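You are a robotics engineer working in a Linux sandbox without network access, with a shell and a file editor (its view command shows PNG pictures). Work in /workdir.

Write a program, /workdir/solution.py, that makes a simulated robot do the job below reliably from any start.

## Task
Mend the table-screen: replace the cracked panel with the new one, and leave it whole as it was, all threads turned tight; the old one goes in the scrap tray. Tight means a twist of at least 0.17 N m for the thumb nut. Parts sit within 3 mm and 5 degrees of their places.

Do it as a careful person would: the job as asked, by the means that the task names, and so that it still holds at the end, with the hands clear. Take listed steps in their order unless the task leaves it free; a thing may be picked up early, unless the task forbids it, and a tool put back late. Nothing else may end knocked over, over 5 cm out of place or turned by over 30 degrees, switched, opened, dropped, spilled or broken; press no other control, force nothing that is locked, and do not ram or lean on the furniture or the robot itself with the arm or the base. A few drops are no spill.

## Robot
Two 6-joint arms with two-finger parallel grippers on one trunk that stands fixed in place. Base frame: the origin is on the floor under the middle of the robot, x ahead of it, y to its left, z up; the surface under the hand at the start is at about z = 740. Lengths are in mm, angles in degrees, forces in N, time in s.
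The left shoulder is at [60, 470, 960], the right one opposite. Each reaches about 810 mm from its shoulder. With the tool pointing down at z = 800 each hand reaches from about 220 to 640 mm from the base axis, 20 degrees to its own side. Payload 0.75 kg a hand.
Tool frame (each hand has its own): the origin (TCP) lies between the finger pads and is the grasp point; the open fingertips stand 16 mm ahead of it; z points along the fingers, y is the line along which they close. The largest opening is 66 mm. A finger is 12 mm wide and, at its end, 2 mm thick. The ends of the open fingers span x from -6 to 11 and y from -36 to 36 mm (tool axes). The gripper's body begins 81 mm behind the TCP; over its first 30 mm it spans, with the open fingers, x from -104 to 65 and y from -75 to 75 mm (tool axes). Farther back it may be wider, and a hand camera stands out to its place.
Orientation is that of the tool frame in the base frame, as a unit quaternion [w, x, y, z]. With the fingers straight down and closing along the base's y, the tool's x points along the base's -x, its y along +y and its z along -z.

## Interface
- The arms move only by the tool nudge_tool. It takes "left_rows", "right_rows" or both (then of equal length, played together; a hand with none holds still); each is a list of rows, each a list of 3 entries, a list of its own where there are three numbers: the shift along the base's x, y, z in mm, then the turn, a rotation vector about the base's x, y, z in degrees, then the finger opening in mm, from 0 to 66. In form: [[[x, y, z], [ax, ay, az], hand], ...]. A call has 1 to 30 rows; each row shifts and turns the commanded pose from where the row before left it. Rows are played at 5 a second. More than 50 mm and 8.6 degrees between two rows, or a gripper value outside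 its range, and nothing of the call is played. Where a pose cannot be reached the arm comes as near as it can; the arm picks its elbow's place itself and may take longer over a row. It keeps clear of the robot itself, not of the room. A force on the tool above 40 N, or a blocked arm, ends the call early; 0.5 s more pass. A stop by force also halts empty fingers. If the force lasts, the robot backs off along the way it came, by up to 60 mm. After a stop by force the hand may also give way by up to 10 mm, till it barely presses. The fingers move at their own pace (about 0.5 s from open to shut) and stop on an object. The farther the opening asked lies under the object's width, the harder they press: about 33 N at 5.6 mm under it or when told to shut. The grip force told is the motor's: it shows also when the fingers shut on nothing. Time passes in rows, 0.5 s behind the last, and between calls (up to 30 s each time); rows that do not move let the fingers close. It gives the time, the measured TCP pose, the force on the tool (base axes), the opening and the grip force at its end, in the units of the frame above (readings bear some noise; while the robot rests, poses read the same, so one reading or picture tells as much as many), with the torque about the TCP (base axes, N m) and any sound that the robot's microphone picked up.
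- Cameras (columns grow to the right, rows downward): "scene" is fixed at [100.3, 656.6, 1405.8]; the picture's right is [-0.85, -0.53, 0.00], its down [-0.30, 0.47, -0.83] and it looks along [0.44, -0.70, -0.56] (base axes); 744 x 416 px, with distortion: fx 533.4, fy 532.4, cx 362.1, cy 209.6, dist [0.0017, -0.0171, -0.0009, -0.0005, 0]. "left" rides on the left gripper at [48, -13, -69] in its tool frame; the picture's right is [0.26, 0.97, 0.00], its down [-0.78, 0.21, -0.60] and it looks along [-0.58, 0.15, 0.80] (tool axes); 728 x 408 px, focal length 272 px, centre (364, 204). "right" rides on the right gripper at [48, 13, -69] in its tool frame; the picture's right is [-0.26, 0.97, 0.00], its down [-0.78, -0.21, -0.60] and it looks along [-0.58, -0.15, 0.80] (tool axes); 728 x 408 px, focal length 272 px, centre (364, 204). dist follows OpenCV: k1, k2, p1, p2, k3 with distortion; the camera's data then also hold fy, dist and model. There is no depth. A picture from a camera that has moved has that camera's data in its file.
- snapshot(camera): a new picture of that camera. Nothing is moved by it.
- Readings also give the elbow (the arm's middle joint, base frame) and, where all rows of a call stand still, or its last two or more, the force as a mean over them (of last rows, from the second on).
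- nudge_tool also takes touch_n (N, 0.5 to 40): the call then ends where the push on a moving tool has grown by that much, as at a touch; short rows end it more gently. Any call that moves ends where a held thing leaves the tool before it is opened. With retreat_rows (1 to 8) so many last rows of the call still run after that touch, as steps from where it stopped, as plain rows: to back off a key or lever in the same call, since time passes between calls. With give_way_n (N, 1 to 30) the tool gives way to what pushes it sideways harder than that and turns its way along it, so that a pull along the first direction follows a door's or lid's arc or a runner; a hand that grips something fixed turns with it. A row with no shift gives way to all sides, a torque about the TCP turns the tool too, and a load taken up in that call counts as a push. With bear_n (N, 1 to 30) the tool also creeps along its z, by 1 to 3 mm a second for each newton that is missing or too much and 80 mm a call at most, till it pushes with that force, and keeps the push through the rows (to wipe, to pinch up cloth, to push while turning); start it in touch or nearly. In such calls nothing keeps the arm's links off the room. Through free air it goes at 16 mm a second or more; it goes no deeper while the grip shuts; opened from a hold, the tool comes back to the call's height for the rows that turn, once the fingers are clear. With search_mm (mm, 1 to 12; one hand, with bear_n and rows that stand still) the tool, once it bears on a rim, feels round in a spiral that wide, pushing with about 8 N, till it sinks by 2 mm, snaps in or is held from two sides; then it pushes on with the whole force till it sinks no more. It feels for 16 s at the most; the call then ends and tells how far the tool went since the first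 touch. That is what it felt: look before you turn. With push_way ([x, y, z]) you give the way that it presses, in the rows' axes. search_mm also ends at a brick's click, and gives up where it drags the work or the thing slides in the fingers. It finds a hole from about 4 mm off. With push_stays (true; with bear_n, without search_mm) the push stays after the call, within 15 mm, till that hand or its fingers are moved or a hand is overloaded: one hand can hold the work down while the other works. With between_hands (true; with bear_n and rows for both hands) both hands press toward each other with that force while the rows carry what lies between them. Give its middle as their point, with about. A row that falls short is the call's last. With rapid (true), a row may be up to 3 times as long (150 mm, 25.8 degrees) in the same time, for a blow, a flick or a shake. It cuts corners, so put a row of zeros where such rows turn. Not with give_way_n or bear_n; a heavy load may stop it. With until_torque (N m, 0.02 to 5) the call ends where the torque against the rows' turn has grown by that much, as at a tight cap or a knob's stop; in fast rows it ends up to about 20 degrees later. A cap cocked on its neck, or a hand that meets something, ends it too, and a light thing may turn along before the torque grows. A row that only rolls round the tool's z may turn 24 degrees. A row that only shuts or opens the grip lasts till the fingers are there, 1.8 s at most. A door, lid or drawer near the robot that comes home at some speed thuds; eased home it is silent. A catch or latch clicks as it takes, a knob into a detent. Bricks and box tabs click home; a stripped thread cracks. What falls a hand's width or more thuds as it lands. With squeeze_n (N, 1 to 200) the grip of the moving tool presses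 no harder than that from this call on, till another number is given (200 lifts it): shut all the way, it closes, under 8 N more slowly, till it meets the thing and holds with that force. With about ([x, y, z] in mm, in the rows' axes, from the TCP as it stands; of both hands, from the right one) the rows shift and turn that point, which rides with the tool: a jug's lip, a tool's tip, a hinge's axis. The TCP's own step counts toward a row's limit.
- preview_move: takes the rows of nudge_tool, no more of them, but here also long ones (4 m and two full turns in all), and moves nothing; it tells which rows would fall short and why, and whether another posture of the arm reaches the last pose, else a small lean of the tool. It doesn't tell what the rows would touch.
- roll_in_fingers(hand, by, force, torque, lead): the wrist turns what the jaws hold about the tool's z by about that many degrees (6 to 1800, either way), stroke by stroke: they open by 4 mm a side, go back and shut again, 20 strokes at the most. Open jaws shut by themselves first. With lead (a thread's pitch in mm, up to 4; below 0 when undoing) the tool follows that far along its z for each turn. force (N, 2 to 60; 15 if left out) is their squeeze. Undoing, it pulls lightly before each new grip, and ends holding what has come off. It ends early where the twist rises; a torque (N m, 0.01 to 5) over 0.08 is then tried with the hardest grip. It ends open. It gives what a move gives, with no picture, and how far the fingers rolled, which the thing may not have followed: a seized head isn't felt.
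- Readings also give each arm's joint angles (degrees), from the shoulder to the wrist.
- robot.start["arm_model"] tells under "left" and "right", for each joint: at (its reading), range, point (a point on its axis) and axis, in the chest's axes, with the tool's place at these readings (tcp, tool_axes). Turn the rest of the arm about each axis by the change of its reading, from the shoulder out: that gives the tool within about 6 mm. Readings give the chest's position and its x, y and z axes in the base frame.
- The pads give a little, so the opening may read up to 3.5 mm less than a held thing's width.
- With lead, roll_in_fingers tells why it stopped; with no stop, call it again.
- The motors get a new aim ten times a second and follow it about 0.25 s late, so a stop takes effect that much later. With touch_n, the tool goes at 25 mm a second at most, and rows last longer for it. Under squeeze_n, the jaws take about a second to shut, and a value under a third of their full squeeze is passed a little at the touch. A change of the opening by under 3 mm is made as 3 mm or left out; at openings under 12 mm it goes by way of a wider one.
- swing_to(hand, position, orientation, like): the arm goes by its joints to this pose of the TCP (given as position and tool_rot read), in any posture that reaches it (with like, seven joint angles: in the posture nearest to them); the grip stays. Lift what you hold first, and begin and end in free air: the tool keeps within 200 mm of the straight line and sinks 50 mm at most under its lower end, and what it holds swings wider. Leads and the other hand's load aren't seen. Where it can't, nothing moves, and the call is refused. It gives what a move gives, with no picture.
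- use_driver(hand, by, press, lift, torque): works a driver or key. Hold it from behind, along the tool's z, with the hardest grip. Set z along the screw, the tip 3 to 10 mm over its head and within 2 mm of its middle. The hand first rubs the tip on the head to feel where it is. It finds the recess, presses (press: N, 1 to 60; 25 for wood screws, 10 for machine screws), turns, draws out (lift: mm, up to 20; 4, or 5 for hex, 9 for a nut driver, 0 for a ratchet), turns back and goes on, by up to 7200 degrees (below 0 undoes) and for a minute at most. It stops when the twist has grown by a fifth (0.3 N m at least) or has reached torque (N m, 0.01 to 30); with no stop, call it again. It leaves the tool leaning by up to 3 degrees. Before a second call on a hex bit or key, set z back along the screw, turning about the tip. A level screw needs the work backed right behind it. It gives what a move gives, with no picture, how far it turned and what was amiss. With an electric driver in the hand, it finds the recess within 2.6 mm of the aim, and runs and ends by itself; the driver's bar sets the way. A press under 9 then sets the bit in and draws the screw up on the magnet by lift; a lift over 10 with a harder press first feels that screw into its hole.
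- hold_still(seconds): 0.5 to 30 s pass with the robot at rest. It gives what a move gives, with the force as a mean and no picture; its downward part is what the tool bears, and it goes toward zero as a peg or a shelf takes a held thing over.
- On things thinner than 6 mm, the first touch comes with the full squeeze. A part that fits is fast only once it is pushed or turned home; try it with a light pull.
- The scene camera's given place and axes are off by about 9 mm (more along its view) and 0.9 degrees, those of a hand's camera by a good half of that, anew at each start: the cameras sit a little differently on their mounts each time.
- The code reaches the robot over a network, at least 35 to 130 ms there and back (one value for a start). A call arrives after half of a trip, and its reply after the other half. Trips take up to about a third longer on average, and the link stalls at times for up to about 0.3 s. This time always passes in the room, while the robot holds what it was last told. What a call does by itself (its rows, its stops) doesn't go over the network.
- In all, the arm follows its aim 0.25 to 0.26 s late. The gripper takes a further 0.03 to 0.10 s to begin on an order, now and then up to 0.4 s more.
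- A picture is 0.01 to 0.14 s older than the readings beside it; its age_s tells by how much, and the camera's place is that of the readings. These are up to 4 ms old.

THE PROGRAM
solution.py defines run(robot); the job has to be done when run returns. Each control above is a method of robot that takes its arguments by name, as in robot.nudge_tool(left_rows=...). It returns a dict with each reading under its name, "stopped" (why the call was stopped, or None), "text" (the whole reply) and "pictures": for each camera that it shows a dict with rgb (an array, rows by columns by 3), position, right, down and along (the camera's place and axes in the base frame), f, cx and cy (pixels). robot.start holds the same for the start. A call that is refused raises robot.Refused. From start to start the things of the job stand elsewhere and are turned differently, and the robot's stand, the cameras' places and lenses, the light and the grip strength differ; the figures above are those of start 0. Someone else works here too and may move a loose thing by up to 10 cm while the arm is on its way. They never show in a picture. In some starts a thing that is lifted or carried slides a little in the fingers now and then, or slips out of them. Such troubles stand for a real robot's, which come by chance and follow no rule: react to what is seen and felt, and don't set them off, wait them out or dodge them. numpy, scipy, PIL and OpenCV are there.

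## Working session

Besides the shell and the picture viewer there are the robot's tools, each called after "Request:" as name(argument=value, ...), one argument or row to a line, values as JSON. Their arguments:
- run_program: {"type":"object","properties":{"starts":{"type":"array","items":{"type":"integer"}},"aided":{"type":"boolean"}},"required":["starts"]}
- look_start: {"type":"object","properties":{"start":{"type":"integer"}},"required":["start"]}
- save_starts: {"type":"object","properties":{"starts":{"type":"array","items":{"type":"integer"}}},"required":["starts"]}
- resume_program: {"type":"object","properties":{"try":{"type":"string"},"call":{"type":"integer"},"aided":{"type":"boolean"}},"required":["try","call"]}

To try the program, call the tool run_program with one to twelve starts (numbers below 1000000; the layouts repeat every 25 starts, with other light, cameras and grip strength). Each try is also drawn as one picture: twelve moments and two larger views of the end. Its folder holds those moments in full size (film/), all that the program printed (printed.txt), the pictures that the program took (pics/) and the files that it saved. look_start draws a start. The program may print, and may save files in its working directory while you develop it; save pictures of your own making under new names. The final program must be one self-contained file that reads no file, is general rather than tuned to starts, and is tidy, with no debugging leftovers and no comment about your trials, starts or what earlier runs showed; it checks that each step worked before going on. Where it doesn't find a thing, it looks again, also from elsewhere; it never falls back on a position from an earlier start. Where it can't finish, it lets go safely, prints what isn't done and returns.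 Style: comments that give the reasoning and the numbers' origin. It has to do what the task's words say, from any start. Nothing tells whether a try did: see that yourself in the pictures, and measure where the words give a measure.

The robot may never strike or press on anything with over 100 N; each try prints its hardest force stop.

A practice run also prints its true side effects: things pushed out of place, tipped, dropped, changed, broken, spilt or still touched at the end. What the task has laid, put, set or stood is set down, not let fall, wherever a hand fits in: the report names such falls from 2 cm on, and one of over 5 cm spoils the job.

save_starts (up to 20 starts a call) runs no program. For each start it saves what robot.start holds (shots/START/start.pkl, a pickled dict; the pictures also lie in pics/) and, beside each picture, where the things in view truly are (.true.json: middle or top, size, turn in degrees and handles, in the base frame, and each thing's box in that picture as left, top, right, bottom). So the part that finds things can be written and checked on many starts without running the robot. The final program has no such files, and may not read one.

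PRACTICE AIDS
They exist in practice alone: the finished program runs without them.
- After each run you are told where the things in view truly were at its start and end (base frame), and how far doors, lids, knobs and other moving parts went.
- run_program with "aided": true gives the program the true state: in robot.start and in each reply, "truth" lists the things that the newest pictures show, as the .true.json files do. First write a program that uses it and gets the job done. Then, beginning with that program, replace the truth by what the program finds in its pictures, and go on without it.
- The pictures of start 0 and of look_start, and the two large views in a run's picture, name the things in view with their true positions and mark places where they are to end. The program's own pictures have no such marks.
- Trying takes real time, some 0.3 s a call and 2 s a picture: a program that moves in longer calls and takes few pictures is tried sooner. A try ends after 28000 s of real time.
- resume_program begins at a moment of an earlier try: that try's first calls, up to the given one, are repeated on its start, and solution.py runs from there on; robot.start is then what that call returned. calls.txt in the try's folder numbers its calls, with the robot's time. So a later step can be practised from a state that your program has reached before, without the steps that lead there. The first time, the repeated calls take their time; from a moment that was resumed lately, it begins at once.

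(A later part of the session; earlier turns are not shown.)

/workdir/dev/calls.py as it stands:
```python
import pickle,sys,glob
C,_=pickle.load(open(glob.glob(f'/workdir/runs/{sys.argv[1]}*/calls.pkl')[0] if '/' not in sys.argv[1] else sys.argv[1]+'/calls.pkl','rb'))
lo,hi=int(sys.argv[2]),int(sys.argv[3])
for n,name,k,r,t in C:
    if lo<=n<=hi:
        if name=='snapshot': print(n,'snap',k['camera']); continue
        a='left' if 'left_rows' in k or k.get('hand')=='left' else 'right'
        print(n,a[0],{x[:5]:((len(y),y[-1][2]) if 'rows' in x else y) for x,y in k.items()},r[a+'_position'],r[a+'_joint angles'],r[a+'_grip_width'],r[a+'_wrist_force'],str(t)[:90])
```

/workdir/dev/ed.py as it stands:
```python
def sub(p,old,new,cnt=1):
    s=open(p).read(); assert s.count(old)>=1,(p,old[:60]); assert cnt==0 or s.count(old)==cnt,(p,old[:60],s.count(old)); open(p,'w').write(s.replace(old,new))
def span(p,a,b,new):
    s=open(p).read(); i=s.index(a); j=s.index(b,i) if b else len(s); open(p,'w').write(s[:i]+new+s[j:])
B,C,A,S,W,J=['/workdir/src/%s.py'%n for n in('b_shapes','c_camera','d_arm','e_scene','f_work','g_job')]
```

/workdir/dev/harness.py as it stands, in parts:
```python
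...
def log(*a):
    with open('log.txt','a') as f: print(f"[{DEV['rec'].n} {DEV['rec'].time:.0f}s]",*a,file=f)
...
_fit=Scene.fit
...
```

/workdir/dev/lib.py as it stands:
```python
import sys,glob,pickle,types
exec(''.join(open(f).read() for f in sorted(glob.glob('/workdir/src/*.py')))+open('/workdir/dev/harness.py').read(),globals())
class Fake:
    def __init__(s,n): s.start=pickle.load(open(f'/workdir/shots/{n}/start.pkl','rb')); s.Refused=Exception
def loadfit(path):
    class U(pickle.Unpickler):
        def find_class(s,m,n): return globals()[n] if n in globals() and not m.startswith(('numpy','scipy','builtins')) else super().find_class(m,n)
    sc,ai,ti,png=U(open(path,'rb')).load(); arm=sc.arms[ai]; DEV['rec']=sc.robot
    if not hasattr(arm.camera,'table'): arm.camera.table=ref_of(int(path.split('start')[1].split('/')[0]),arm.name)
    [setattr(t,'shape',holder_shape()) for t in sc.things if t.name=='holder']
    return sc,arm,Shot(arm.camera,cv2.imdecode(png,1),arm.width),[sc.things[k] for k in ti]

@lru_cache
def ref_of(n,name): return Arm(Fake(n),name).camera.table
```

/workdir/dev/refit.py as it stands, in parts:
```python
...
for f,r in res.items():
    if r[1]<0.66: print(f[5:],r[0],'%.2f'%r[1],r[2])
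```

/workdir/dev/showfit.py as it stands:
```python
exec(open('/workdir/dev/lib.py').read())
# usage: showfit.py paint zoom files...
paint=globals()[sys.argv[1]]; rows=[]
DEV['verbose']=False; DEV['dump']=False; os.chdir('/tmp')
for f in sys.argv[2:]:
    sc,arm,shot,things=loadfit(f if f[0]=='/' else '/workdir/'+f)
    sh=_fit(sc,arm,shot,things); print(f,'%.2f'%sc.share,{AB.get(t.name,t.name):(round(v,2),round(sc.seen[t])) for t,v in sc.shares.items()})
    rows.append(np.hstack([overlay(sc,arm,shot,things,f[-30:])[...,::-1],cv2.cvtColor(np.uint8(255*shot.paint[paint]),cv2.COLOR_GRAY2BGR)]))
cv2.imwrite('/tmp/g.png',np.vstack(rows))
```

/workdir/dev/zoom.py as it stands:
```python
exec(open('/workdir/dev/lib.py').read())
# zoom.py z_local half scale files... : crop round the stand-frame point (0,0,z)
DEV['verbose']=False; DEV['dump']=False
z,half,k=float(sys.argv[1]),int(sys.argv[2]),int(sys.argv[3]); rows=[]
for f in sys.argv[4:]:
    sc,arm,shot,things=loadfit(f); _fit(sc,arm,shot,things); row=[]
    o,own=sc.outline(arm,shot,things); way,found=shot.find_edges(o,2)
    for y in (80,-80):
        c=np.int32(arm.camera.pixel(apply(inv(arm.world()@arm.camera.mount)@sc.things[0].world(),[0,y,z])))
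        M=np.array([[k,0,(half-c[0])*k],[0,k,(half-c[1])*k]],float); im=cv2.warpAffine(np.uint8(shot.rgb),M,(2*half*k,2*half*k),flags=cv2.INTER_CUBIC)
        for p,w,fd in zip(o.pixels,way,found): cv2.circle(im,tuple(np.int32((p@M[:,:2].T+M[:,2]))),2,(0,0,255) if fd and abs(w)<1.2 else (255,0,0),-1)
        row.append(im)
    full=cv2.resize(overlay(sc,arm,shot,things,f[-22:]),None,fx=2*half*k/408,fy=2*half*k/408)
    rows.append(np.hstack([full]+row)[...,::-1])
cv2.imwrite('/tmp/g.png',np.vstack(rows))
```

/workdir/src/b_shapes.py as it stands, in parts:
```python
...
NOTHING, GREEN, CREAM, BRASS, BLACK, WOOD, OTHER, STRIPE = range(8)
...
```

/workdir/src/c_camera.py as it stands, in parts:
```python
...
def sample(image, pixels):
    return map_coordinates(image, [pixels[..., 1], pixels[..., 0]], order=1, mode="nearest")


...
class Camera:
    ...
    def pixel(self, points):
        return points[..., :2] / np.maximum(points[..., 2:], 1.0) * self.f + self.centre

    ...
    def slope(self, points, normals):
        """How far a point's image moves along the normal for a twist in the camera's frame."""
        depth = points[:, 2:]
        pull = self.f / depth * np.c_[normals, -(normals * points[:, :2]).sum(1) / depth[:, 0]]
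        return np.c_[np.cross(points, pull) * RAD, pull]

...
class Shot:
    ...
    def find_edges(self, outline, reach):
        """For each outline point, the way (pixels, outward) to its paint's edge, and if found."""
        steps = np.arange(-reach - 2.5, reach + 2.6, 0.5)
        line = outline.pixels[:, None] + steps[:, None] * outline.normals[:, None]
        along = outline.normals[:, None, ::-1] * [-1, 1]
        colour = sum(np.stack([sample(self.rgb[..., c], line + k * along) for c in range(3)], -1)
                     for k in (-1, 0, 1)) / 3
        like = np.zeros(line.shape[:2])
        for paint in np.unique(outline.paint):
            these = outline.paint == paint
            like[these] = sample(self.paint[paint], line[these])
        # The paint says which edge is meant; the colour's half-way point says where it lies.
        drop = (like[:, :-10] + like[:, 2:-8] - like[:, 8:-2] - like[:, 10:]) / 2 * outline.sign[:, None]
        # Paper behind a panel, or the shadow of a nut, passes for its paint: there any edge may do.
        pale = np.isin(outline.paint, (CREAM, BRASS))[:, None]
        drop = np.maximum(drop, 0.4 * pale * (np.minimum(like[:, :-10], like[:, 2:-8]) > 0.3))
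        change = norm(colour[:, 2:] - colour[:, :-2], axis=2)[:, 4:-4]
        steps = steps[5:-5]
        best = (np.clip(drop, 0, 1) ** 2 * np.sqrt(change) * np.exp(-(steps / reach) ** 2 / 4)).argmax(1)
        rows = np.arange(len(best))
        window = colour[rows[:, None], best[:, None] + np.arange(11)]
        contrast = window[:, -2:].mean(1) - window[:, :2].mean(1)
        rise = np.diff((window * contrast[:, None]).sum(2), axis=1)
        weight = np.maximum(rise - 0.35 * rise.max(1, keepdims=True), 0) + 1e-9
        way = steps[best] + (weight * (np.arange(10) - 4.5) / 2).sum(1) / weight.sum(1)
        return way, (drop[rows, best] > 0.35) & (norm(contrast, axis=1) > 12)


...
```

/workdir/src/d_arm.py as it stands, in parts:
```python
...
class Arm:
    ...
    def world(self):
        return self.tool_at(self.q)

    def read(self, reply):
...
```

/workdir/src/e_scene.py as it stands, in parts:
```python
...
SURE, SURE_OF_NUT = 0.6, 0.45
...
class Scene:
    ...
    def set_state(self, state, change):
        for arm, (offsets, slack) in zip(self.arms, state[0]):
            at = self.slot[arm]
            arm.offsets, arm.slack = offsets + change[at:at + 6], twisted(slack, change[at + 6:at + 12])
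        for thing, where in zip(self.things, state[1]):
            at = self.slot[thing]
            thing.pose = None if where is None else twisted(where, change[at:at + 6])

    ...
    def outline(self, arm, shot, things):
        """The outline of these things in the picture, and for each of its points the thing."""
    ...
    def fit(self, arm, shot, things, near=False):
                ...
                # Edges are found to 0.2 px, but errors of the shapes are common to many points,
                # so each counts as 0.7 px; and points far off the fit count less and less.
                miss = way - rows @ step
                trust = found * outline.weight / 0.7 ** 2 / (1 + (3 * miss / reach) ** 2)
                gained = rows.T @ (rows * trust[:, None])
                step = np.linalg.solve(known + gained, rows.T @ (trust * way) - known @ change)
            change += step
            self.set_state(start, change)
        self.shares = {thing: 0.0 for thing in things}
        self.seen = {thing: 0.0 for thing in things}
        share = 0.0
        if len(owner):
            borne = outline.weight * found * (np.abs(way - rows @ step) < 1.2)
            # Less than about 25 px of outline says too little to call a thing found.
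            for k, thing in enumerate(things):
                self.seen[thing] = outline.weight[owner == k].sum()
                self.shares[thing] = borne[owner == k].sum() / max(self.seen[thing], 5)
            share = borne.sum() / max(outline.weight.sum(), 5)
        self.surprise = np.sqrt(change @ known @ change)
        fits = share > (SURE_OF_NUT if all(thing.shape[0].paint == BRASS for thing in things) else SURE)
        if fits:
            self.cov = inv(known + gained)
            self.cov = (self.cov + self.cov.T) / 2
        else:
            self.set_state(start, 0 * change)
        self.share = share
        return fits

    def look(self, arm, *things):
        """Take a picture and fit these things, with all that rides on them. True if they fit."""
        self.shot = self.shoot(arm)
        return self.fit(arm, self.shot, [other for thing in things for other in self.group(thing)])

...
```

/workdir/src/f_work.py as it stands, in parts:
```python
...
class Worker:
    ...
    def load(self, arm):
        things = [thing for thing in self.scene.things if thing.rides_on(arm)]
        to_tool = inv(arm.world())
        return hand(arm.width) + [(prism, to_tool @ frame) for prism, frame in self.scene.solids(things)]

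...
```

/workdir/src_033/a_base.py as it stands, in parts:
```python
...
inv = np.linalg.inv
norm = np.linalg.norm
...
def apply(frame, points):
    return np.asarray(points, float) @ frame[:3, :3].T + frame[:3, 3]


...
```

```bash
cd /workdir && cat > /tmp/ed1.py <<'E'
exec(open('/workdir/dev/ed.py').read())
span(S,"        self.shares = {thing: 0.0 for thing in things}","        if fits:","""        self.shares = {thing: 0.0 for thing in things}
        self.seen = {thing: 0.0 for thing in things}
        self.axes = {}
        share = 0.0
        if len(owner):
            borne = outline.weight * found * (np.abs(way - rows @ step) < 1.2)
            # Less than about 25 px of outline says too little to call a thing found.
            for k, thing in enumerate(things):
                self.seen[thing] = outline.weight[owner == k].sum()
                self.shares[thing] = borne[owner == k].sum() / max(self.seen[thing], 5)
            share = borne.sum() / max(outline.weight.sum(), 5)
            for root in {thing.root() for thing in things}:
                own = np.array([thing.root() is root for thing in things])[owner]
                ways = slope[own, 3:] @ (inv(arm.world() @ arm.camera.mount) @ root.world())[:3, :3]
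                ways = np.square(ways / norm(ways, axis=1, keepdims=True))
                self.axes[root.name] = borne[own] @ ways, outline.weight[own] @ ways
        self.surprise = np.sqrt(change @ known @ change)
        fits = share > (SURE_OF_NUT if all(thing.shape[0].paint == BRASS for thing in things) else SURE)
""")
E
python3 /tmp/ed1.py; cat > dev/axes.py <<'E'
import sys
exec(open('/workdir/dev/lib.py').read())
DEV['verbose']=False; DEV['dump']=False
res={}
for d in sys.argv[2:]:
  for f in sorted(glob.glob(d+'/L*.pkl')):
    sc,arm,shot,things=loadfit(f); ok=_fit(sc,arm,shot,things)
    res[f]=(ok,sc.share,sc.axes)
pickle.dump(res,open(sys.argv[1],'wb'))
E
export OMP_NUM_THREADS=1; (python3 dev/axes.py /tmp/a1.pkl runs/033* &  python3 dev/axes.py /tmp/a2.pkl runs/034* runs/035*; wait); python3 - <<'E'
import pickle,numpy as np
np.set_printoptions(precision=2,suppress=True,linewidth=200)
R={**pickle.load(open('/tmp/a1.pkl','rb')),**pickle.load(open('/tmp/a2.pkl','rb'))}
for f,(ok,sh,ax) in R.items():
    for n,(b,w) in ax.items():
        s=(b+1)/(w+1); tot=b.sum()/max(w.sum(),5)
        if ok and (s.min()<0.55 or tot<0.6): print(f[5:],'%.2f'%sh,n,'%.2f'%tot,s,w.round())
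E
```

```text
033_start1/L0201_43l.pkl 0.97 screen 0.00 [1. 1. 1.] [0. 0. 0.]
033_start11/L0176_37l.pkl 0.89 screen 0.00 [1. 1. 1.] [0. 0. 0.]
033_start15/L0175_34r.pkl 0.97 screen 0.45 [1.   0.9  0.96] [0. 2. 0.]
033_start2/L0200_35l.pkl 0.98 screen 0.00 [1. 1. 1.] [0. 0. 0.]
033_start3/L0267_57l.pkl 0.80 rail 0.63 [0.73 0.23 0.66] [24.  4. 17.]
033_start5/L0195_36l.pkl 0.93 screen 0.00 [1. 1. 1.] [0. 0. 0.]
033_start5/L0252_48r.pkl 0.86 new panel 0.80 [0.88 0.98 0.48] [45. 10. 16.]
033_start5/L0279_56r.pkl 0.86 rail 0.63 [0.72 0.28 0.69] [20.  5. 21.]
033_start5/L0283_57r.pkl 0.88 rail 0.70 [0.78 0.3  0.73] [24.  4. 19.]
033_start5/L0289_58r.pkl 0.82 rail 0.62 [0.66 0.5  0.65] [25.  3. 15.]
033_start5/L0551_98l.pkl 0.67 screen 0.67 [0.5  0.95 0.78] [16. 10.  6.]
034_start1/L0184_36l.pkl 0.97 screen 0.00 [1. 1. 1.] [0. 0. 0.]
034_start12/L0191_37r.pkl 1.00 screen 0.06 [1. 1. 1.] [0. 0. 0.]
034_start12/L0241_46r.pkl 0.87 screen 0.91 [0.95 0.93 0.55] [ 8. 60.  2.]
034_start12/L0247_48r.pkl 0.85 new panel 0.87 [0.92 0.77 0.48] [58.  3.  4.]
034_start12/L0264_52r.pkl 0.88 new panel 0.90 [0.92 0.94 0.55] [55.  2.  2.]
034_start12/L0278_55r.pkl 0.84 screen 0.67 [0.75 0.59 0.47] [23.  1.  2.]
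034_start12/L0284_56r.pkl 0.68 new panel 0.73 [0.75 0.81 0.51] [56.  2.  3.]
034_start12/L0284_56r.pkl 0.68 screen 0.58 [0.65 0.59 0.46] [24.  1.  2.]
034_start12/L0288_57r.pkl 0.68 screen 0.46 [0.52 0.57 0.36] [25.  1.  2.]
034_start12/L0294_58r.pkl 0.61 new panel 0.67 [0.7  0.56 0.54] [55.  3.  3.]
034_start12/L0294_58r.pkl 0.61 screen 0.50 [0.56 0.57 0.44] [25.  1.  3.]
034_start12/L0298_59r.pkl 0.70 screen 0.48 [0.52 0.62 0.48] [26.  1.  3.]
034_start12/L0315_63r.pkl 0.74 new panel 0.59 [0.5  0.83 0.5 ] [20. 23. 31.]
034_start12/L0347_73r.pkl 0.63 screen 0.22 [0.23 0.41 0.51] [18.  3.  3.]
034_start12/L0355_76r.pkl 0.89 new panel 0.82 [0.9  0.85 0.53] [42.  7.  9.]
034_start12/L0365_78r.pkl 0.87 new panel 0.79 [0.89 0.81 0.49] [40.  7. 10.]
034_start12/L0371_79r.pkl 0.70 new panel 0.50 [0.54 0.38 0.54] [42.  5.  8.]
034_start12/L0375_80r.pkl 0.79 new panel 0.64 [0.71 0.65 0.48] [39.  7. 11.]
034_start12/L0381_81r.pkl 0.71 new panel 0.49 [0.55 0.42 0.45] [39.  5.  9.]
034_start12/L0401_86r.pkl 0.62 new panel 0.43 [0.46 0.52 0.41] [17. 22. 42.]
034_start12/L0401_86r.pkl 0.62 screen 0.86 [0.91 0.91 0.24] [13. 45.  3.]
034_start12/L0403_87r.pkl 0.84 new panel 0.70 [0.73 0.48 0.53] [44.  1.  1.]
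034_start12/L0413_90r.pkl 0.85 screen 0.79 [0.84 0.61 0.55] [30.  1.  1.]
034_start15/L0172_35r.pkl 0.96 screen 0.37 [0.73 0.82 0.93] [0. 2. 0.]
034_start18/L0191_37l.pkl 0.90 screen 0.00 [1. 1. 1.] [0. 0. 0.]
034_start18/L0255_49r.pkl 0.80 screen 0.58 [0.54 0.96 1.  ] [23.  1.  2.]
034_start18/L0289_57r.pkl 0.84 rail 0.63 [0.71 0.42 0.66] [20.  4. 17.]
034_start18/L0299_59r.pkl 0.79 rail 0.60 [0.61 0.88 0.59] [21.  3. 13.]
034_start3/L0189_38r.pkl 0.97 screen 0.25 [0.77 0.73 0.74] [1. 1. 0.]
034_start3/L0289_62r.pkl 0.85 screen 0.72 [0.81 0.55 0.5 ] [35.  6.  5.]
035_start12/L0242_01r.pkl 0.92 screen 0.85 [0.95 0.87 0.33] [21. 47.  4.]
035_start12/L0273_11r.pkl 0.60 rail 0.60 [0.65 0.22 0.4 ] [76.  4.  4.]
035_start12/L0280_12l.pkl 0.81 rail 0.57 [0.65 0.31 0.63] [13.  7. 44.]
035_start12/L0282_13l.pkl 0.76 rail 0.46 [0.49 0.47 0.51] [21.  1. 15.]
035_start12/L0285_14l.pkl 0.92 rail 0.74 [0.82 0.22 0.8 ] [18.  3. 22.]
035_start12/L0288_15l.pkl 0.91 rail 0.73 [0.82 0.22 0.8 ] [17.  4. 22.]
035_start12/L0292_16l.pkl 0.87 rail 0.64 [0.72 0.31 0.69] [15.  3. 21.]
035_start12/L0295_17l.pkl 0.89 rail 0.62 [0.69 0.22 0.7 ] [16.  4. 23.]
035_start12/L0301_18l.pkl 0.86 rail 0.52 [0.64 0.36 0.53] [16.  3. 20.]
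035_start12/L0304_19l.pkl 0.92 rail 0.75 [0.82 0.25 0.82] [17.  3. 22.]
035_start12/L0308_20l.pkl 0.89 rail 0.65 [0.75 0.23 0.71] [15.  4. 21.]
035_start12/L0311_21l.pkl 0.91 rail 0.72 [0.78 0.25 0.8 ] [17.  3. 20.]
035_start12/L0316_22l.pkl 0.86 rail 0.53 [0.64 0.23 0.58] [16.  4. 21.]
035_start12/L0318_23l.pkl 0.93 rail 0.77 [0.86 0.31 0.82] [17.  4. 23.]
035_start12/L0322_24l.pkl 0.95 rail 0.84 [0.96 0.43 0.87] [17.  4. 22.]
035_start12/L0324_25l.pkl 0.94 rail 0.84 [0.91 0.37 0.9 ] [17.  3. 21.]
035_start12/L0328_26l.pkl 0.93 rail 0.78 [0.87 0.35 0.83] [17.  4. 20.]
035_start12/L0349_33l.pkl 0.68 rail 0.28 [0.33 0.45 0.3 ] [16.  4. 22.]
035_start12/L0351_34l.pkl 0.69 rail 0.31 [0.32 0.52 0.36] [17.  4. 22.]
```

```bash
cd /workdir && OMP_NUM_THREADS=1 python3 dev/zoom.py 165 60 3 runs/033_start5/L0279_56r.pkl runs/034_start18/L0289_57r.pkl runs/035_start12/L0349_33l.pkl
```

```text
(no output)
```

View /tmp/g.png

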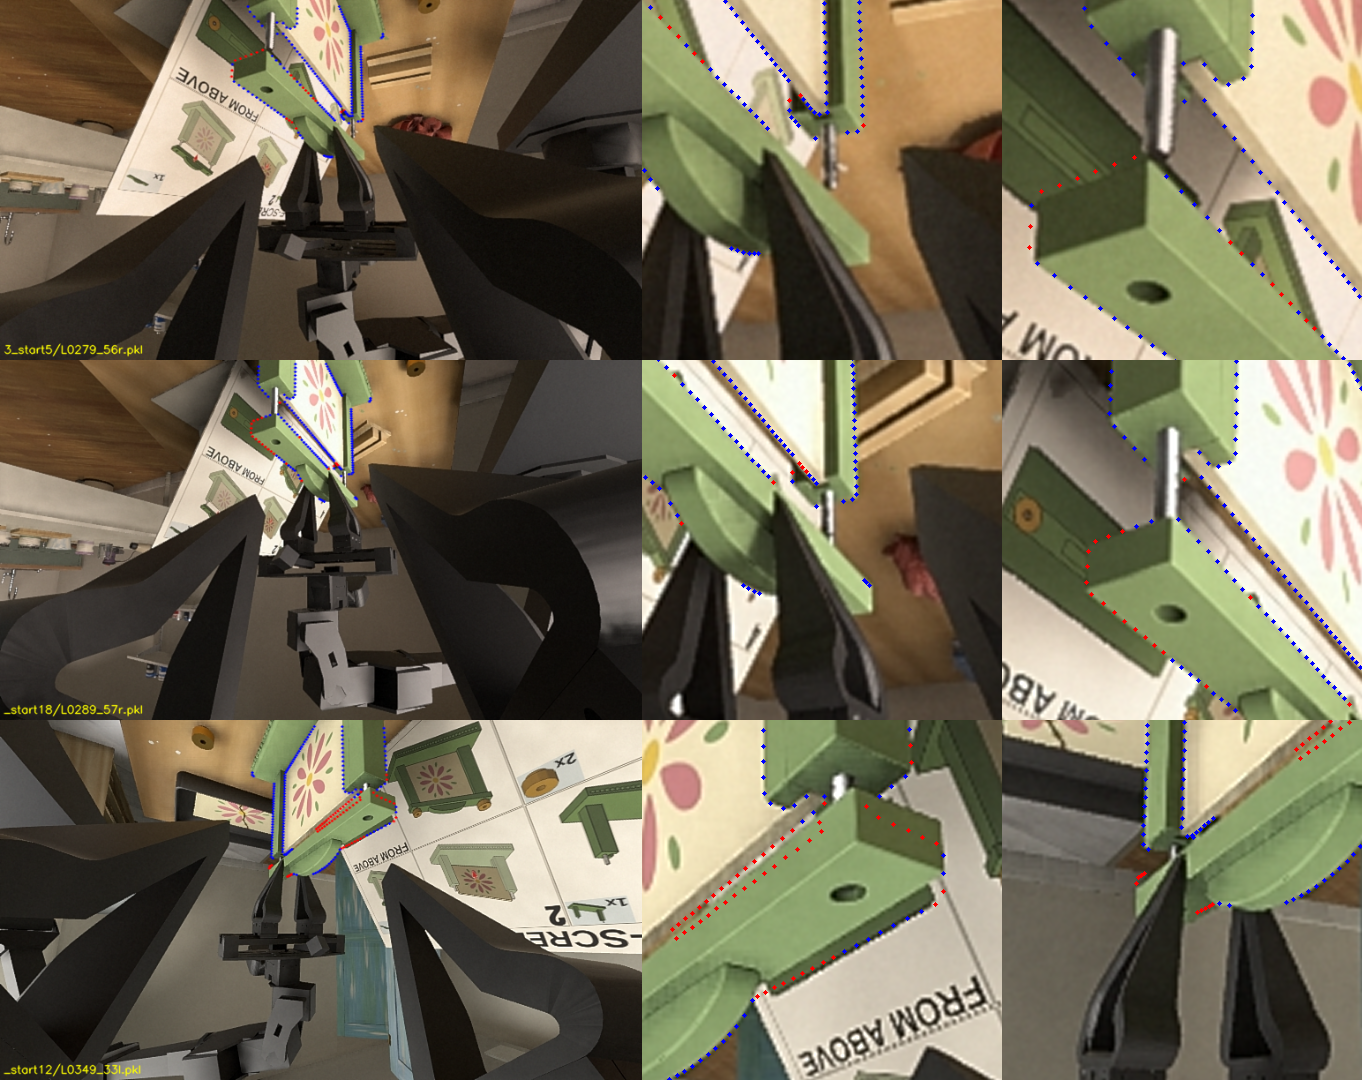

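```bash
cd /workdir && cat > /tmp/endface.py <<'E'
exec(open('/workdir/dev/lib.py').read())
DEV['verbose']=False; DEV['dump']=False
for f in ['runs/033_start5/L0279_56r.pkl','runs/034_start18/L0289_57r.pkl','runs/033_start3/L0267_57l.pkl','runs/035_start12/L0346_32l.pkl']:
    sc,arm,shot,things=loadfit(f); _fit(sc,arm,shot,things)
    rail=sc.things[1]; M=inv(arm.world()@arm.camera.mount)@rail.world()
    soft=cv2.GaussianBlur(shot.rgb,(0,0),.8)+6; red,light,blue=np.moveaxis(np.log(soft/arm.camera.table),2,0); a,b=light-red,light-blue
    for nm,p in (('end+',(0,104,6)),('end-',(0,-104,6)),('top+',(6,75,12)),('top-',(6,-75,12))):
        px=arm.camera.pixel(apply(M,np.array([p],float)))
        print(f[5:],nm,px.round(),'rgb',[round(float(sample(shot.rgb[...,c],px)[0])) for c in range(3)],'a %.2f b %.2f light %.2f G %.2f'%tuple(sample(m,px)[0] for m in (a,b,light,shot.paint[GREEN])))
E
OMP_NUM_THREADS=1 python3 /tmp/endface.py; OMP_NUM_THREADS=1 python3 dev/showfit.py GREEN runs/033_start5/L0279_56r.pkl runs/034_start18/L0289_57r.pkl
```

```text
033_start5/L0279_56r.pkl end+ [[280.  73.]] rgb [64, 68, 40] a 0.32 b 0.04 light -0.66 G 1.00
033_start5/L0279_56r.pkl end- [[403. 177.]] rgb [126, 134, 93] a 0.30 b -0.09 light -0.10 G 0.98
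033_start5/L0279_56r.pkl top+ [[323. 109.]] rgb [140, 153, 97] a 0.34 b -0.02 light 0.11 G 1.00
033_start5/L0279_56r.pkl top- [[401. 175.]] rgb [79, 79, 52] a 0.26 b -0.11 light -0.43 G 0.58
034_start18/L0289_57r.pkl end+ [[396. 163.]] rgb [125, 133, 96] a 0.28 b -0.09 light -0.18 G 0.89
034_start18/L0289_57r.pkl end- [[298.  72.]] rgb [74, 83, 51] a 0.32 b 0.03 light -0.59 G 1.00
034_start18/L0289_57r.pkl top+ [[384. 162.]] rgb [32, 29, 21] a 0.17 b -0.14 light -1.49 G 0.00
034_start18/L0289_57r.pkl top- [[315. 103.]] rgb [135, 151, 99] a 0.33 b 0.01 light -0.01 G 1.00
033_start3/L0267_57l.pkl end+ [[451.  33.]] rgb [86, 95, 55] a 0.27 b 0.12 light -0.39 G 0.76
033_start3/L0267_57l.pkl end- [[327. 159.]] rgb [86, 87, 86] a 0.20 b -0.36 light -0.53 G 0.00
033_start3/L0267_57l.pkl top+ [[426.  79.]] rgb [156, 185, 126] a 0.35 b -0.01 light 0.25 G 1.00
033_start3/L0267_57l.pkl top- [[340. 157.]] rgb [44, 42, 35] a 0.16 b -0.21 light -1.13 G 0.00
035_start12/L0346_32l.pkl end+ [[436.  97.]] rgb [78, 84, 47] a 0.26 b 0.15 light -0.60 G 0.68
035_start12/L0346_32l.pkl end- [[313. 179.]] rgb [28, 27, 20] a 0.16 b -0.17 light -1.47 G 0.00
035_start12/L0346_32l.pkl top+ [[411. 128.]] rgb [133, 155, 104] a 0.34 b 0.01 light -0.01 G 1.00
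035_start12/L0346_32l.pkl top- [[326. 179.]] rgb [78, 91, 61] a 0.34 b 0.01 light -0.53 G 1.00
runs/033_start5/L0279_56r.pkl 0.86 {'rail': (np.float64(0.63), 46), 'screen': (np.float64(0.98), 57), 'new': (np.float64(0.99), 31)}
runs/034_start18/L0289_57r.pkl 0.84 {'rail': (np.float64(0.63), 41), 'screen': (np.float64(0.97), 39), 'new': (np.float64(0.96), 28)}
```

View /tmp/g.png

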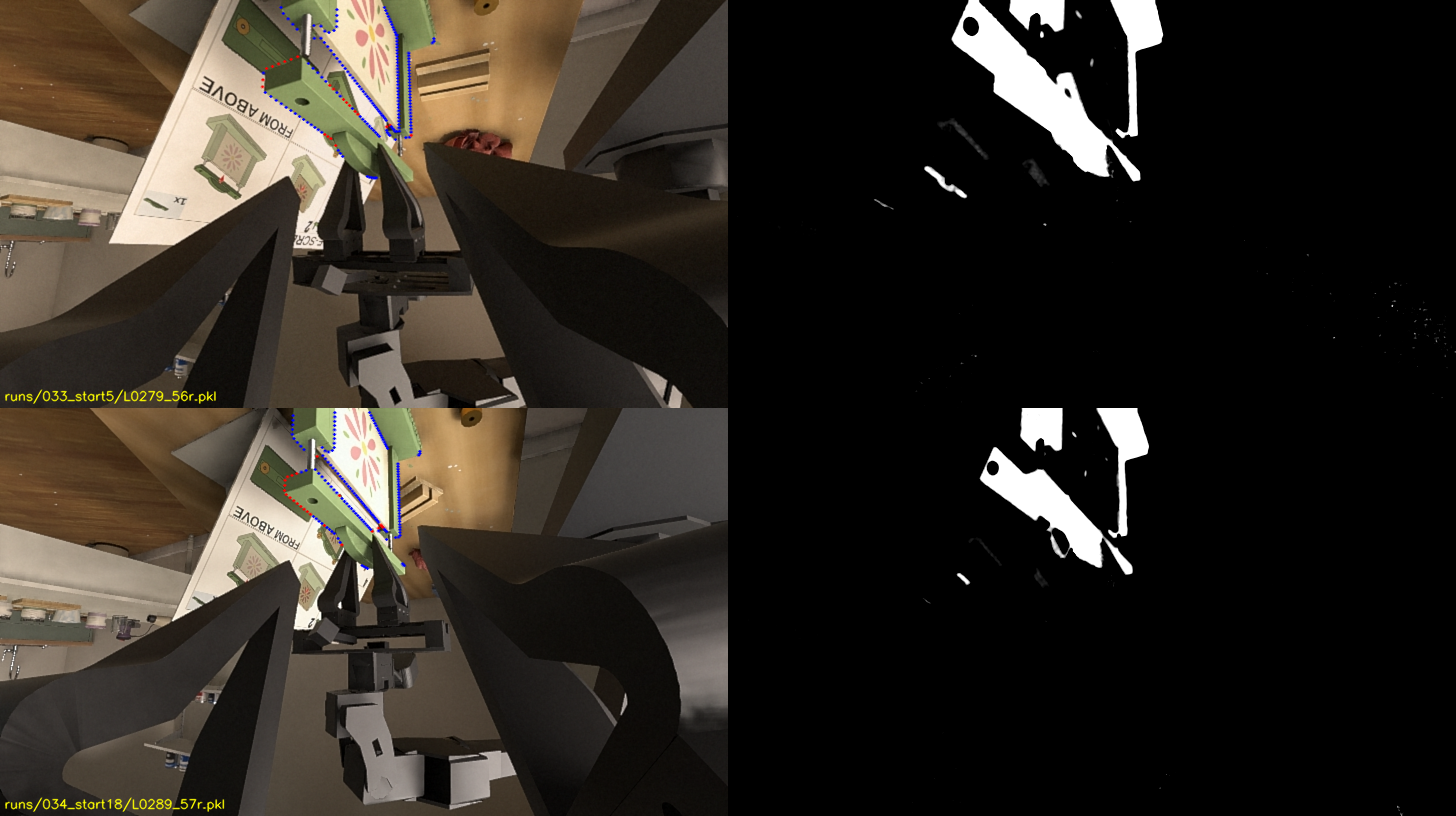

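```bash
cd /workdir && cat > /tmp/ed1.py <<'E'
exec(open('/workdir/dev/ed.py').read())
sub(C,"""        # Paper behind a panel, or the shadow of a nut, passes for its paint: there any edge may do.
        pale = np.isin(outline.paint, (CREAM, BRASS))[:, None]
        drop = np.maximum(drop, 0.4 * pale * (np.minimum(like[:, :-10], like[:, 2:-8]) > 0.3))
""","""        # The leaflet and its drawings, or a nut's shadow, may have the same paint: there any edge may do.
        mimicked = np.isin(outline.paint, (CREAM, GREEN, BRASS))[:, None]
        drop = np.maximum(drop, 0.4 * mimicked * (np.minimum(like[:, :-10], like[:, 2:-8]) > 0.3))
""")
span(S,"        self.shares = {thing: 0.0 for thing in things}","    def look(self","""        fits = len(owner) > 0
        self.shares = {thing: 0.0 for thing in things}; self.seen = dict(self.shares); self.share = 0.0; self.surprise = np.sqrt(change @ known @ change)  # DEV
        if fits:
            borne = outline.weight * found * (np.abs(way - rows @ step) < 1.2)
            for k, thing in enumerate(things): self.seen[thing] = outline.weight[owner == k].sum(); self.shares[thing] = borne[owner == k].sum() / max(self.seen[thing], 5)  # DEV
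            self.share = borne.sum() / max(outline.weight.sum(), 5)  # DEV
            # Less than about 25 px of outline says too little to call a thing found.
            sure = SURE_OF_NUT if all(thing.shape[0].paint == BRASS for thing in things) else SURE
            fits = borne.sum() > sure * max(outline.weight.sum(), 5)
            for root in {thing.root() for thing in things}:
                own = np.array([thing.root() is root for thing in things])[owner]
                fits &= borne[own].sum() + 3 > 0.5 * (outline.weight[own].sum() + 3)
                if root.parent is None:
                    # A rail that was pushed along its length still fits but for its ends.
                    ways = slope[own, 3:] @ (inv(arm.world() @ arm.camera.mount) @ root.world())[:3, :3]
                    ways = np.square(ways[:, :2] / norm(ways, axis=1, keepdims=True))
                    fits &= (borne[own] @ ways + 1 > (outline.weight[own] @ ways + 1) / 3).all()
        if fits:
            self.cov = inv(known + gained)
            self.cov = (self.cov + self.cov.T) / 2
        else:
            self.set_state(start, 0 * change)
        return fits

""")
E
python3 /tmp/ed1.py; sed -i 's/if r\[1\]<0.66:/if r[1]<0.66 or not r[0]:/' dev/refit.py; export OMP_NUM_THREADS=1; (python3 dev/refit.py /tmp/a1.pkl runs/033* > /tmp/o1 &  python3 dev/refit.py /tmp/a2.pkl runs/034* runs/035* >/tmp/o2; wait); cat /tmp/o1 /tmp/o2 | cut -c1-170
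```

```text
336 mean 0.9272461444411049 fails 3
screen 251 [0.69 0.8  0.95]
rail 243 [0.85 0.9  0.95]
nutL 122 [0.75 0.84 0.92]
nutR 144 [0.47 0.7  0.95]
old 151 [0.89 0.94 1.  ]
new 65 [0.38 0.78 0.97]
tray 14 [0.76 0.78 1.  ]
033_start15/L0028_07l.pkl False 0.26 {'new': (0.26, 77)}
033_start15/L0030_08l.pkl False 0.15 {'new': (0.15, 34)}
033_start5/L0218_41r.pkl False 0.00 {}
033_start5/L0551_98l.pkl True 0.65 {'screen': (0.81, 12), 'rail': (0.3, 10), 'nutL': (0.83, 9)}
431 mean 0.913479275363124 fails 19
screen 325 [0.36 0.72 0.95]
rail 224 [0.63 0.84 0.95]
nutL 102 [0.01 0.8  0.92]
nutR 110 [0.64 0.84 0.95]
old 120 [0.79 0.95 1.  ]
new 185 [0.5  0.72 0.95]
tray 20 [0.87 0.93 1.  ]
034_start12/L0294_58r.pkl True 0.64 {'new': (0.68, 60), 'screen': (0.55, 28)}
034_start12/L0304_60r.pkl False 0.61 {'new': (0.7, 55), 'screen': (0.44, 28)}
034_start12/L0345_72r.pkl False 0.68 {'new': (0.89, 81), 'screen': (0.41, 62)}
034_start12/L0350_74r.pkl False 0.65 {'new': (0.8, 59), 'screen': (0.45, 46)}
034_start12/L0383_82r.pkl False 0.43 {'new': (0.55, 56), 'screen': (0.27, 44)}
034_start12/L0401_86r.pkl False 0.65 {'new': (0.47, 80), 'screen': (0.88, 60)}
034_start12/L0424_92r.pkl False 0.58 {'new': (0.31, 83), 'screen': (0.93, 62)}
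034_start12/L0429_94r.pkl False 0.58 {'new': (1.0, 39), 'screen': (0.17, 40)}
034_start12/L0434_96r.pkl False 0.53 {'new': (0.97, 30), 'screen': (0.08, 29)}
034_start12/L0441_98r.pkl False 0.55 {'new': (0.95, 20), 'screen': (0.25, 27)}
034_start12/L0446_00r.pkl False 0.41 {'new': (0.94, 15), 'screen': (0.07, 24)}
034_start12/L0447_01r.pkl False 0.52 {'new': (0.72, 20), 'screen': (0.32, 19)}
034_start15/L0030_07l.pkl False 0.57 {'new': (0.57, 55)}
034_start18/L0311_63l.pkl False 0.00 {'nutL': (0.0, 34)}
034_start18/L0312_64l.pkl False 0.00 {'nutL': (0.0, 34)}
034_start18/L0320_66l.pkl False 0.00 {'nutL': (0.0, 22)}
034_start3/L0256_52r.pkl False 0.30 {'new': (0.44, 60), 'screen': (0.14, 48)}
035_start12/L0273_11r.pkl False 0.60 {'rail': (0.6, 83)}
035_start12/L0349_33l.pkl False 0.71 {'rail': (0.34, 41), 'screen': (0.98, 74), 'new': (0.58, 29)}
035_start12/L0351_34l.pkl False 0.71 {'rail': (0.34, 45), 'screen': (0.91, 74), 'new': (0.79, 33)}
```

```bash
cd /workdir && ls runs; grep -l "dropped\|left the\|slip" runs/*/log.txt runs/*/printed.txt 2>/dev/null; grep -h "TROUBLE" runs/0[23]*/log.txt | cut -c1-200 | sort | uniq | head -40
```

```text
003_start0
004_start0
005_start0
005_start10
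005_start3
005_start5
006_start10
006_start3
007_start0
008_start0
009_start0
010_start0
011_start0
011_start10
011_start3
012_start3
013_start3
014_start3
015_start10
015_start3
016_start3
017_start0
017_start1
017_start11
017_start14
017_start17
017_start2
017_start21
017_start3
017_start4
017_start6
017_start7
017_start8
018_start0
018_start1
018_start10
019_start0
019_start1
019_start10
019_start3
020_start0
020_start1
020_start3
021_start0
021_start1
021_start3
022_start0
023_start0
024_start0
025_start0
026_start0
027_start0
028_start0
029_start0
030_start0
031_start0
032_start0
033_start1
033_start11
033_start15
033_start2
033_start3
033_start5
034_start1
034_start12
034_start15
034_start18
034_start3
035_start12
runs/019_start10/log.txt
runs/029_start0/log.txt
runs/033_start3/log.txt
runs/019_start10/printed.txt
runs/033_start3/printed.txt
[120 313s] TROUBLE the left thumb nut isn't seen where it should be
[158 378s] TROUBLE the right thumb nut isn't seen where it should be
[180 474s] TROUBLE the left arm was stopped in row 7 (left hand): the force on the tool passed its limit at 40 N (the readings are from after the stop); the commanded pose is now the measured one
[187 485s] TROUBLE the left arm was stopped in row 7 (left hand): the force on the tool passed its limit at 52 N (the readings are from after the stop); the commanded pose is now the measured one
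[194 497s] TROUBLE the left arm was stopped in row 7 (left hand): the force on the tool passed its limit at 45 N (the readings are from after the stop); the commanded pose is now the measured one
[201 508s] TROUBLE the left arm was stopped in row 8 (left hand): the force on the tool passed its limit at 52 N (the readings are from after the stop); the commanded pose is now the measured one
[205 558s] TROUBLE the left arm was stopped in row 6 (left hand): the force on the tool passed its limit at 54 N (the readings are from after the stop); the commanded pose is now the measured one
[206 506s] TROUBLE the right arm can't reach [ 367. -270.  839.]
[208 519s] TROUBLE the left arm was stopped in row 7 (left hand): the force on the tool passed its limit at 50 N (the readings are from after the stop); the commanded pose is now the measured one
[210 504s] TROUBLE the new panel isn't seen where it should be
[212 568s] TROUBLE the left arm was stopped in row 5 (left hand): the force on the tool passed its limit at 56 N (the readings are from after the stop); the commanded pose is now the measured one
[219 524s] TROUBLE the new panel isn't seen where it should be
[219 579s] TROUBLE the left arm was stopped in row 4 (left hand): the force on the tool passed its limit at 58 N (the readings are from after the stop); the commanded pose is now the measured one
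[220 541s] TROUBLE the right arm has no free way to [ 406. -136.  883.]
[223 554s] TROUBLE the right arm has no free way to [ 406. -136.  883.]
[226 566s] TROUBLE the right arm has no free way to [ 406. -136.  883.]
[226 580s] TROUBLE the new panel isn't seen where it should be
[226 589s] TROUBLE the left arm was stopped in row 4 (left hand): the force on the tool passed its limit at 61 N (the readings are from after the stop); the commanded pose is now the measured one
[228 542s] TROUBLE the new panel isn't seen where it should be
[229 582s] TROUBLE the right arm has no free way to [ 406. -136.  883.]
[232 585s] TROUBLE the new panel isn't seen where it should be
[233 599s] TROUBLE the left arm was stopped in row 5 (left hand): the force on the tool passed its limit at 52 N (the readings are from after the stop); the commanded pose is now the measured one
[239 609s] TROUBLE the new panel isn't seen where it should be
[240 594s] TROUBLE no grip on the rail is within reach
[250 617s] TROUBLE no grip on the rail is within reach
[252 639s] TROUBLE the new panel isn't seen where it should be
[259 611s] TROUBLE the left arm was stopped in row 16 (left hand): the force on the tool passed its limit at 40 N (the readings are from after the stop); the commanded pose is now the measured one
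[260 640s] TROUBLE no grip on the rail is within reach
[265 669s] TROUBLE the new panel isn't seen where it should be
[269 636s] TROUBLE the left arm can't reach [457. -29. 965.]
[270 663s] TROUBLE no grip on the rail is within reach
[278 698s] TROUBLE the new panel isn't seen where it should be
[279 661s] TROUBLE the left arm can't reach [454. -30. 966.]
[280 686s] TROUBLE no grip on the rail is within reach
[289 687s] TROUBLE the left arm can't reach [455. -30. 966.]
[299 712s] TROUBLE the left arm can't reach [453. -30. 966.]
[305 676s] TROUBLE the new panel doesn't go in
[312 728s] TROUBLE the left arm was stopped in row 13 (left hand): the held thing left the tool; the commanded pose is now the measured one
[312 741s] TROUBLE the left thumb nut isn't seen where it should be
[324 753s] TROUBLE the right arm was stopped in row 6 (right hand): the force on the tool passed its limit at 40 N (the readings are from after the stop); the commanded pose is now the measured one
```

```bash
cd /workdir && grep -B6 -A6 "dropped\|left the\|slip" runs/019_start10/log.txt | cut -c1-200; echo; grep -B5 -A3 "dropped\|left the\|slip" runs/029_start0/log.txt | cut -c1-200 | head -20; echo; grep -B8 -A3 "left the" runs/033_start3/log.txt | cut -c1-200; ls runs/019_start10 | head -80 | tr '\n' ' '; tail -8 runs/019_start10/calls.txt | cut -c1-250
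```

```text
    ~~~~~~~~~~^^^^^^
  File "solution.py", line 1716, in follow_logged
    _follow(self,path,*a,**k)
    ~~~~~~~^^^^^^^^^^^^^^^^^^
  File "solution.py", line 658, in follow
    raise Trouble(f"the {self.name} arm was stopped: {stopped or 'it fell short'}")
solmod.Trouble: the right arm was stopped: stopped in row 6 (right hand): the held thing left the tool; the commanded pose is now the measured one


[134 201s] tight lag 0.35 q7 -23.8 tw 0.103 w 17.3 Fz -0.8 z 910.5 [] (-123.0, 0) (-92.0, 0)
[135 202s] tight lag 0.16 q7 -26.6 tw 0.052 w 16.5 Fz 0.5 z 910.5 [] (-123.0, 0) (-92.0, 0)
[136 203s] tight lag 0.17 q7 -29.6 tw 0.054 w 15.8 Fz -0.3 z 910.3 [] (-123.0, 0) (-92.0, 0)
[137 204s] tight lag -0.03 q7 -32.4 tw 0.007 w 15.4 Fz 4.5 z 910.3 [] (-123.0, 0) (-92.0, 0)
[138 204s] tight lag -0.54 q7 -34.9 tw -0.053 w 15.0 Fz 4.9 z 910.2 [] (-123.0, 0) (-92.0, 0)
[139 206s] tight lag 0.00 q7 -38.1 tw -0.072 w 0.0 Fz 1.8 z 909.9 ['stopped in row 1 (left hand): the held thing left the tool; the commanded pose is now the measured one'] (-123.0, 0) (-92.0, 0)
[140 207s] tight lag -0.00 q7 -41.1 tw -0.017 w 0.0 Fz 0.9 z 909.8 [] (-123.0, 0) (-92.0, 0)
[141 207s] tight lag -0.21 q7 -43.9 tw -0.027 w 0.0 Fz 2.3 z 909.8 [] (-123.0, 0) (-92.0, 0)
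[142 208s] tight lag -0.00 q7 -47.1 tw -0.046 w 0.0 Fz 0.1 z 909.8 [] (-123.0, 0) (-92.0, 0)

[294 698s]   fit l 0.98 nutL:0.89/9 screen:1.00/12 rail:1.00/26 new:1.00/11 s1.0 nutL(-1.5,0.1,19.5|0.0 179.9 0.3) screen(434.4,-34.7,739.4|0.1 0.2 -0.8)
[294 698s] hover [ -0.61   0.07 117.82   0.84  -0.16  20.78]
[298 703s] settled [  0.07  -0.15 117.81  -0.23   1.13  13.85]
[299 706s] lowered [ -0.67  -0.05 117.72  -0.38   0.35   5.71]
[300 706s]   fit l 0.98 nutL:1.00/12 screen:1.00/14 rail:0.95/21 new:1.00/11 s1.5 nutL(-1.5,0.0,19.4|-0.0 180.0 0.3) screen(434.2,-34.4,739.5|0.1 0.1 -0.6)
[300 706s] seen [ -0.58   0.08 117.49   0.28  -0.18   5.58]
[305 715s]   fit l 0.98 screen:1.00/15 rail:0.97/30 nutL:0.96/25 new:1.00/11 s1.4 screen(433.9,-34.6,739.6|0.1 0.1 -0.5)
[308 720s] started 157.07358640104815
[312 728s] TROUBLE the left arm was stopped in row 13 (left hand): the held thing left the tool; the commanded pose is now the measured one
[312 728s] CHECKPOINT 312t
[316 732s] CHECKPOINT 316
[316 732s] STEP fetch_nut right thumb nut
L0014_01l.jpg L0014_01l.pkl L0016_02l.jpg L0016_02l.pkl L0018_03l.jpg L0018_03l.pkl L0021_04r.jpg L0021_04r.pkl L0023_05r.jpg L0023_05r.pkl L0026_06l.jpg L0026_06l.pkl L0028_07l.jpg L0028_07l.pkl L0032_08l.jpg L0032_08l.pkl L0034_09l.jpg L0034_09l.pkl L0036_10l.jpg L0036_10l.pkl L0040_11l.jpg L0040_11l.pkl L0044_12l.jpg L0044_12l.pkl L0046_13l.jpg L0046_13l.pkl L0049_14l.jpg L0049_14l.pkl L0053_15l.jpg L0053_15l.pkl L0059_16l.jpg L0059_16l.pkl L0067_17l.jpg L0067_17l.pkl L0075_18l.jpg L0075_18l.pkl L0081_19l.jpg L0081_19l.pkl L0086_20l.jpg L0086_20l.pkl L0091_21l.jpg L0091_21l.pkl L0096_22l.jpg L0096_22l.pkl L0102_23l.jpg L0102_23l.pkl L0105_24r.jpg L0105_24r.pkl L0108_25r.jpg L0108_25r.pkl L0115_26r.jpg L0115_26r.pkl L0123_27r.jpg L0123_27r.pkl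 L0128_28r.jpg L0128_28r.pkl L0133_29r.jpg L0133_29r.pkl L0138_30r.jpg L0138_30r.pkl L0146_31r.jpg L0146_31r.pkl L0153_32r.jpg L0153_32r.pkl L0159_33r.jpg L0159_33r.pkl bare.png calls.pkl calls.txt ck_moved.pkl ck_offl.pkl ck_offr.pkl ck_parkedl.pkl ck_survey.pkl film film.png log.txt pics printed.txt solution.py 153 324.1 s snapshot
154 326.4 s nudge_tool
155 327.9 s nudge_tool
156 331.5 s nudge_tool
157 332.8 s nudge_tool
158 335.1 s nudge_tool
159 335.2 s snapshot
160 339.7 s nudge_tool
```

```bash
cd /workdir && python3 dev/calls.py runs/019_start10 154 160; python3 dev/calls.py runs/033_start3 300 313; tail -12 runs/019_start10/printed.txt | cut -c1-300; cat runs/033_start3/printed.txt | cut -c1-200 | tail -5
```

```text
154 r {'right': (3, 36.0)} [443.3, -89.7, 915.9] [45.5, 40.9, 0.0, 55.3, -2.1, 83.8, 167.7] 35.5 [0.4, 1.4, 0.8] []
155 r {'right': (1, 0.0), 'squee': 12} [443.3, -89.8, 916.0] [45.5, 40.9, 0.0, 55.3, -2.1, 83.8, 167.7] 24.4 [1.3, 1.2, -0.8] []
156 r {'right': (15, 0.0)} [443.2, -90.1, 916.4] [45.6, 40.9, 0.0, 55.2, -2.2, 84.0, -167.8] 24.4 [-6.7, -6.3, -0.1] []
157 r {'right': (1, 0.0), 'squee': 200} [443.2, -90.1, 916.4] [45.5, 40.9, 0.0, 55.2, -2.1, 84.0, -168.0] 23.7 [1.6, 0.0, 0.5] []
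158 r {'right': (9, 0.0)} [443.5, -89.7, 936.3] [45.5, 40.9, 0.0, 51.4, -2.1, 88.1, -168.1] 23.7 [-1.7, -2.2, -2.7] []
159 snap right
160 r {'right': (30, 0.0)} [426.0, -105.9, 1035.0] [45.6, 36.3, 0.0, 40.5, -2.0, 103.6, -168.0] 0.0 [7.0, 7.1, 4.7] ['heard: thud', 'stopped in row 6 (right hand): the held thing left the tool; the commande
300 snap left
301 l {'left_': (15, 0.0)} [435.1, 48.0, 917.9] [47.0, 46.8, 0.0, 44.0, 3.8, 87.7, -167.5] 23.2 [3.9, -4.4, 0.1] []
302 l {'left_': (1, 0.0)} [435.1, 48.0, 917.9] [47.0, 46.8, 0.0, 44.1, 3.8, 87.7, -167.8] 23.2 [-2.9, 3.8, -3.0] []
303 l {'left_': (1, 36.0)} [435.0, 47.8, 918.0] [47.0, 46.8, 0.0, 44.0, 3.8, 87.7, -167.7] 36.2 [-3.7, 4.0, -1.6] []
304 l {'left_': (15, 36.0)} [435.6, 47.9, 916.5] [47.0, 46.8, 0.0, 44.3, 3.8, 87.4, 167.3] 36.2 [4.1, -4.0, 0.9] []
305 snap left
306 l {'left_': (3, 36.0)} [433.8, 49.7, 920.2] [47.1, 46.8, 0.0, 43.7, 3.4, 88.6, 167.7] 36.2 [-8.3, 8.8, -2.3] []
307 l {'left_': (3, 36.0)} [432.9, 49.8, 913.7] [47.1, 46.8, 0.0, 44.9, 3.5, 87.7, 167.6] 36.2 [-5.8, 6.1, -2.7] []
308 l {'left_': (3, 36.0)} [433.9, 48.7, 918.0] [47.1, 46.9, 0.0, 43.9, 3.7, 88.3, 167.2] 36.2 [-2.0, 2.2, -1.4] []
309 l {'left_': (1, 0.0), 'squee': 12} [434.4, 48.2, 917.1] [47.1, 46.9, 0.0, 44.1, 3.6, 87.8, 167.2] 23.0 [2.6, -4.0, 0.8] []
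310 l {'left_': (7, 0.0)} [435.1, 47.4, 910.0] [47.1, 46.9, 0.0, 45.4, 3.6, 86.2, 167.1] 22.7 [-6.0, 6.4, 1.7] []
311 l {'left_': (15, 0.0)} [439.2, 51.5, 906.2] [46.7, 47.0, 0.0, 45.9, 3.2, 85.7, -118.3] 0.0 [8.2, -7.4, 1.4] ['stopped in row 13 (left hand): the held thing left the tool; the commanded pose is now t
312 l {'hand': 'left', 'posit': [441.19103474304075, 49.23153082338699, 920.1212267609108], 'orien': [0.03842328973082943, 0.9904549169244521, 0.1321747363369485, -0.007248959973386715], 'like': [46.67562983219092, 45.99253224477621, 0.0, 45.2039698008336, 3.215515808392323, 85.70366942623542, -118.31866975325023]} [439.0, 51.6, 907.6] [46.7, 47.0, 0.0, 45.7, 3.2, 85.9, -118.3] 0.0 [-8.0, 8.5, -2.1] []
313 l {'left_': (1, 0.0)} [439.1, 51.8, 908.5] [46.7, 47.0, 0.0, 45.5, 3.2, 86.1, -118.3] 0.0 [-6.8, 7.6, -2.4] []
CRASH Trouble('the right arm was stopped: stopped in row 6 (right hand): the held thing left the tool; the commanded pose is now the measured one')
TROUBLE the right arm can't reach [ 367. -270.  839.]
TROUBLE the left arm was stopped in row 13 (left hand): the held thing left the tool; the commanded pose is now the measured one
TROUBLE the right arm was stopped in row 6 (right hand): the force on the tool passed its limit at 40 N (the readings are from after the stop); the commanded pose is now the measured one
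TROUBLE the right arm was stopped in row 6 (right hand): the force on the tool passed its limit at 42 N (the readings are from after the stop); the commanded pose is now the measured one
TROUBLE the right arm was stopped in row 6 (right hand): the force on the tool passed its limit at 41 N (the readings are from after the stop); the commanded pose is now the measured one
```

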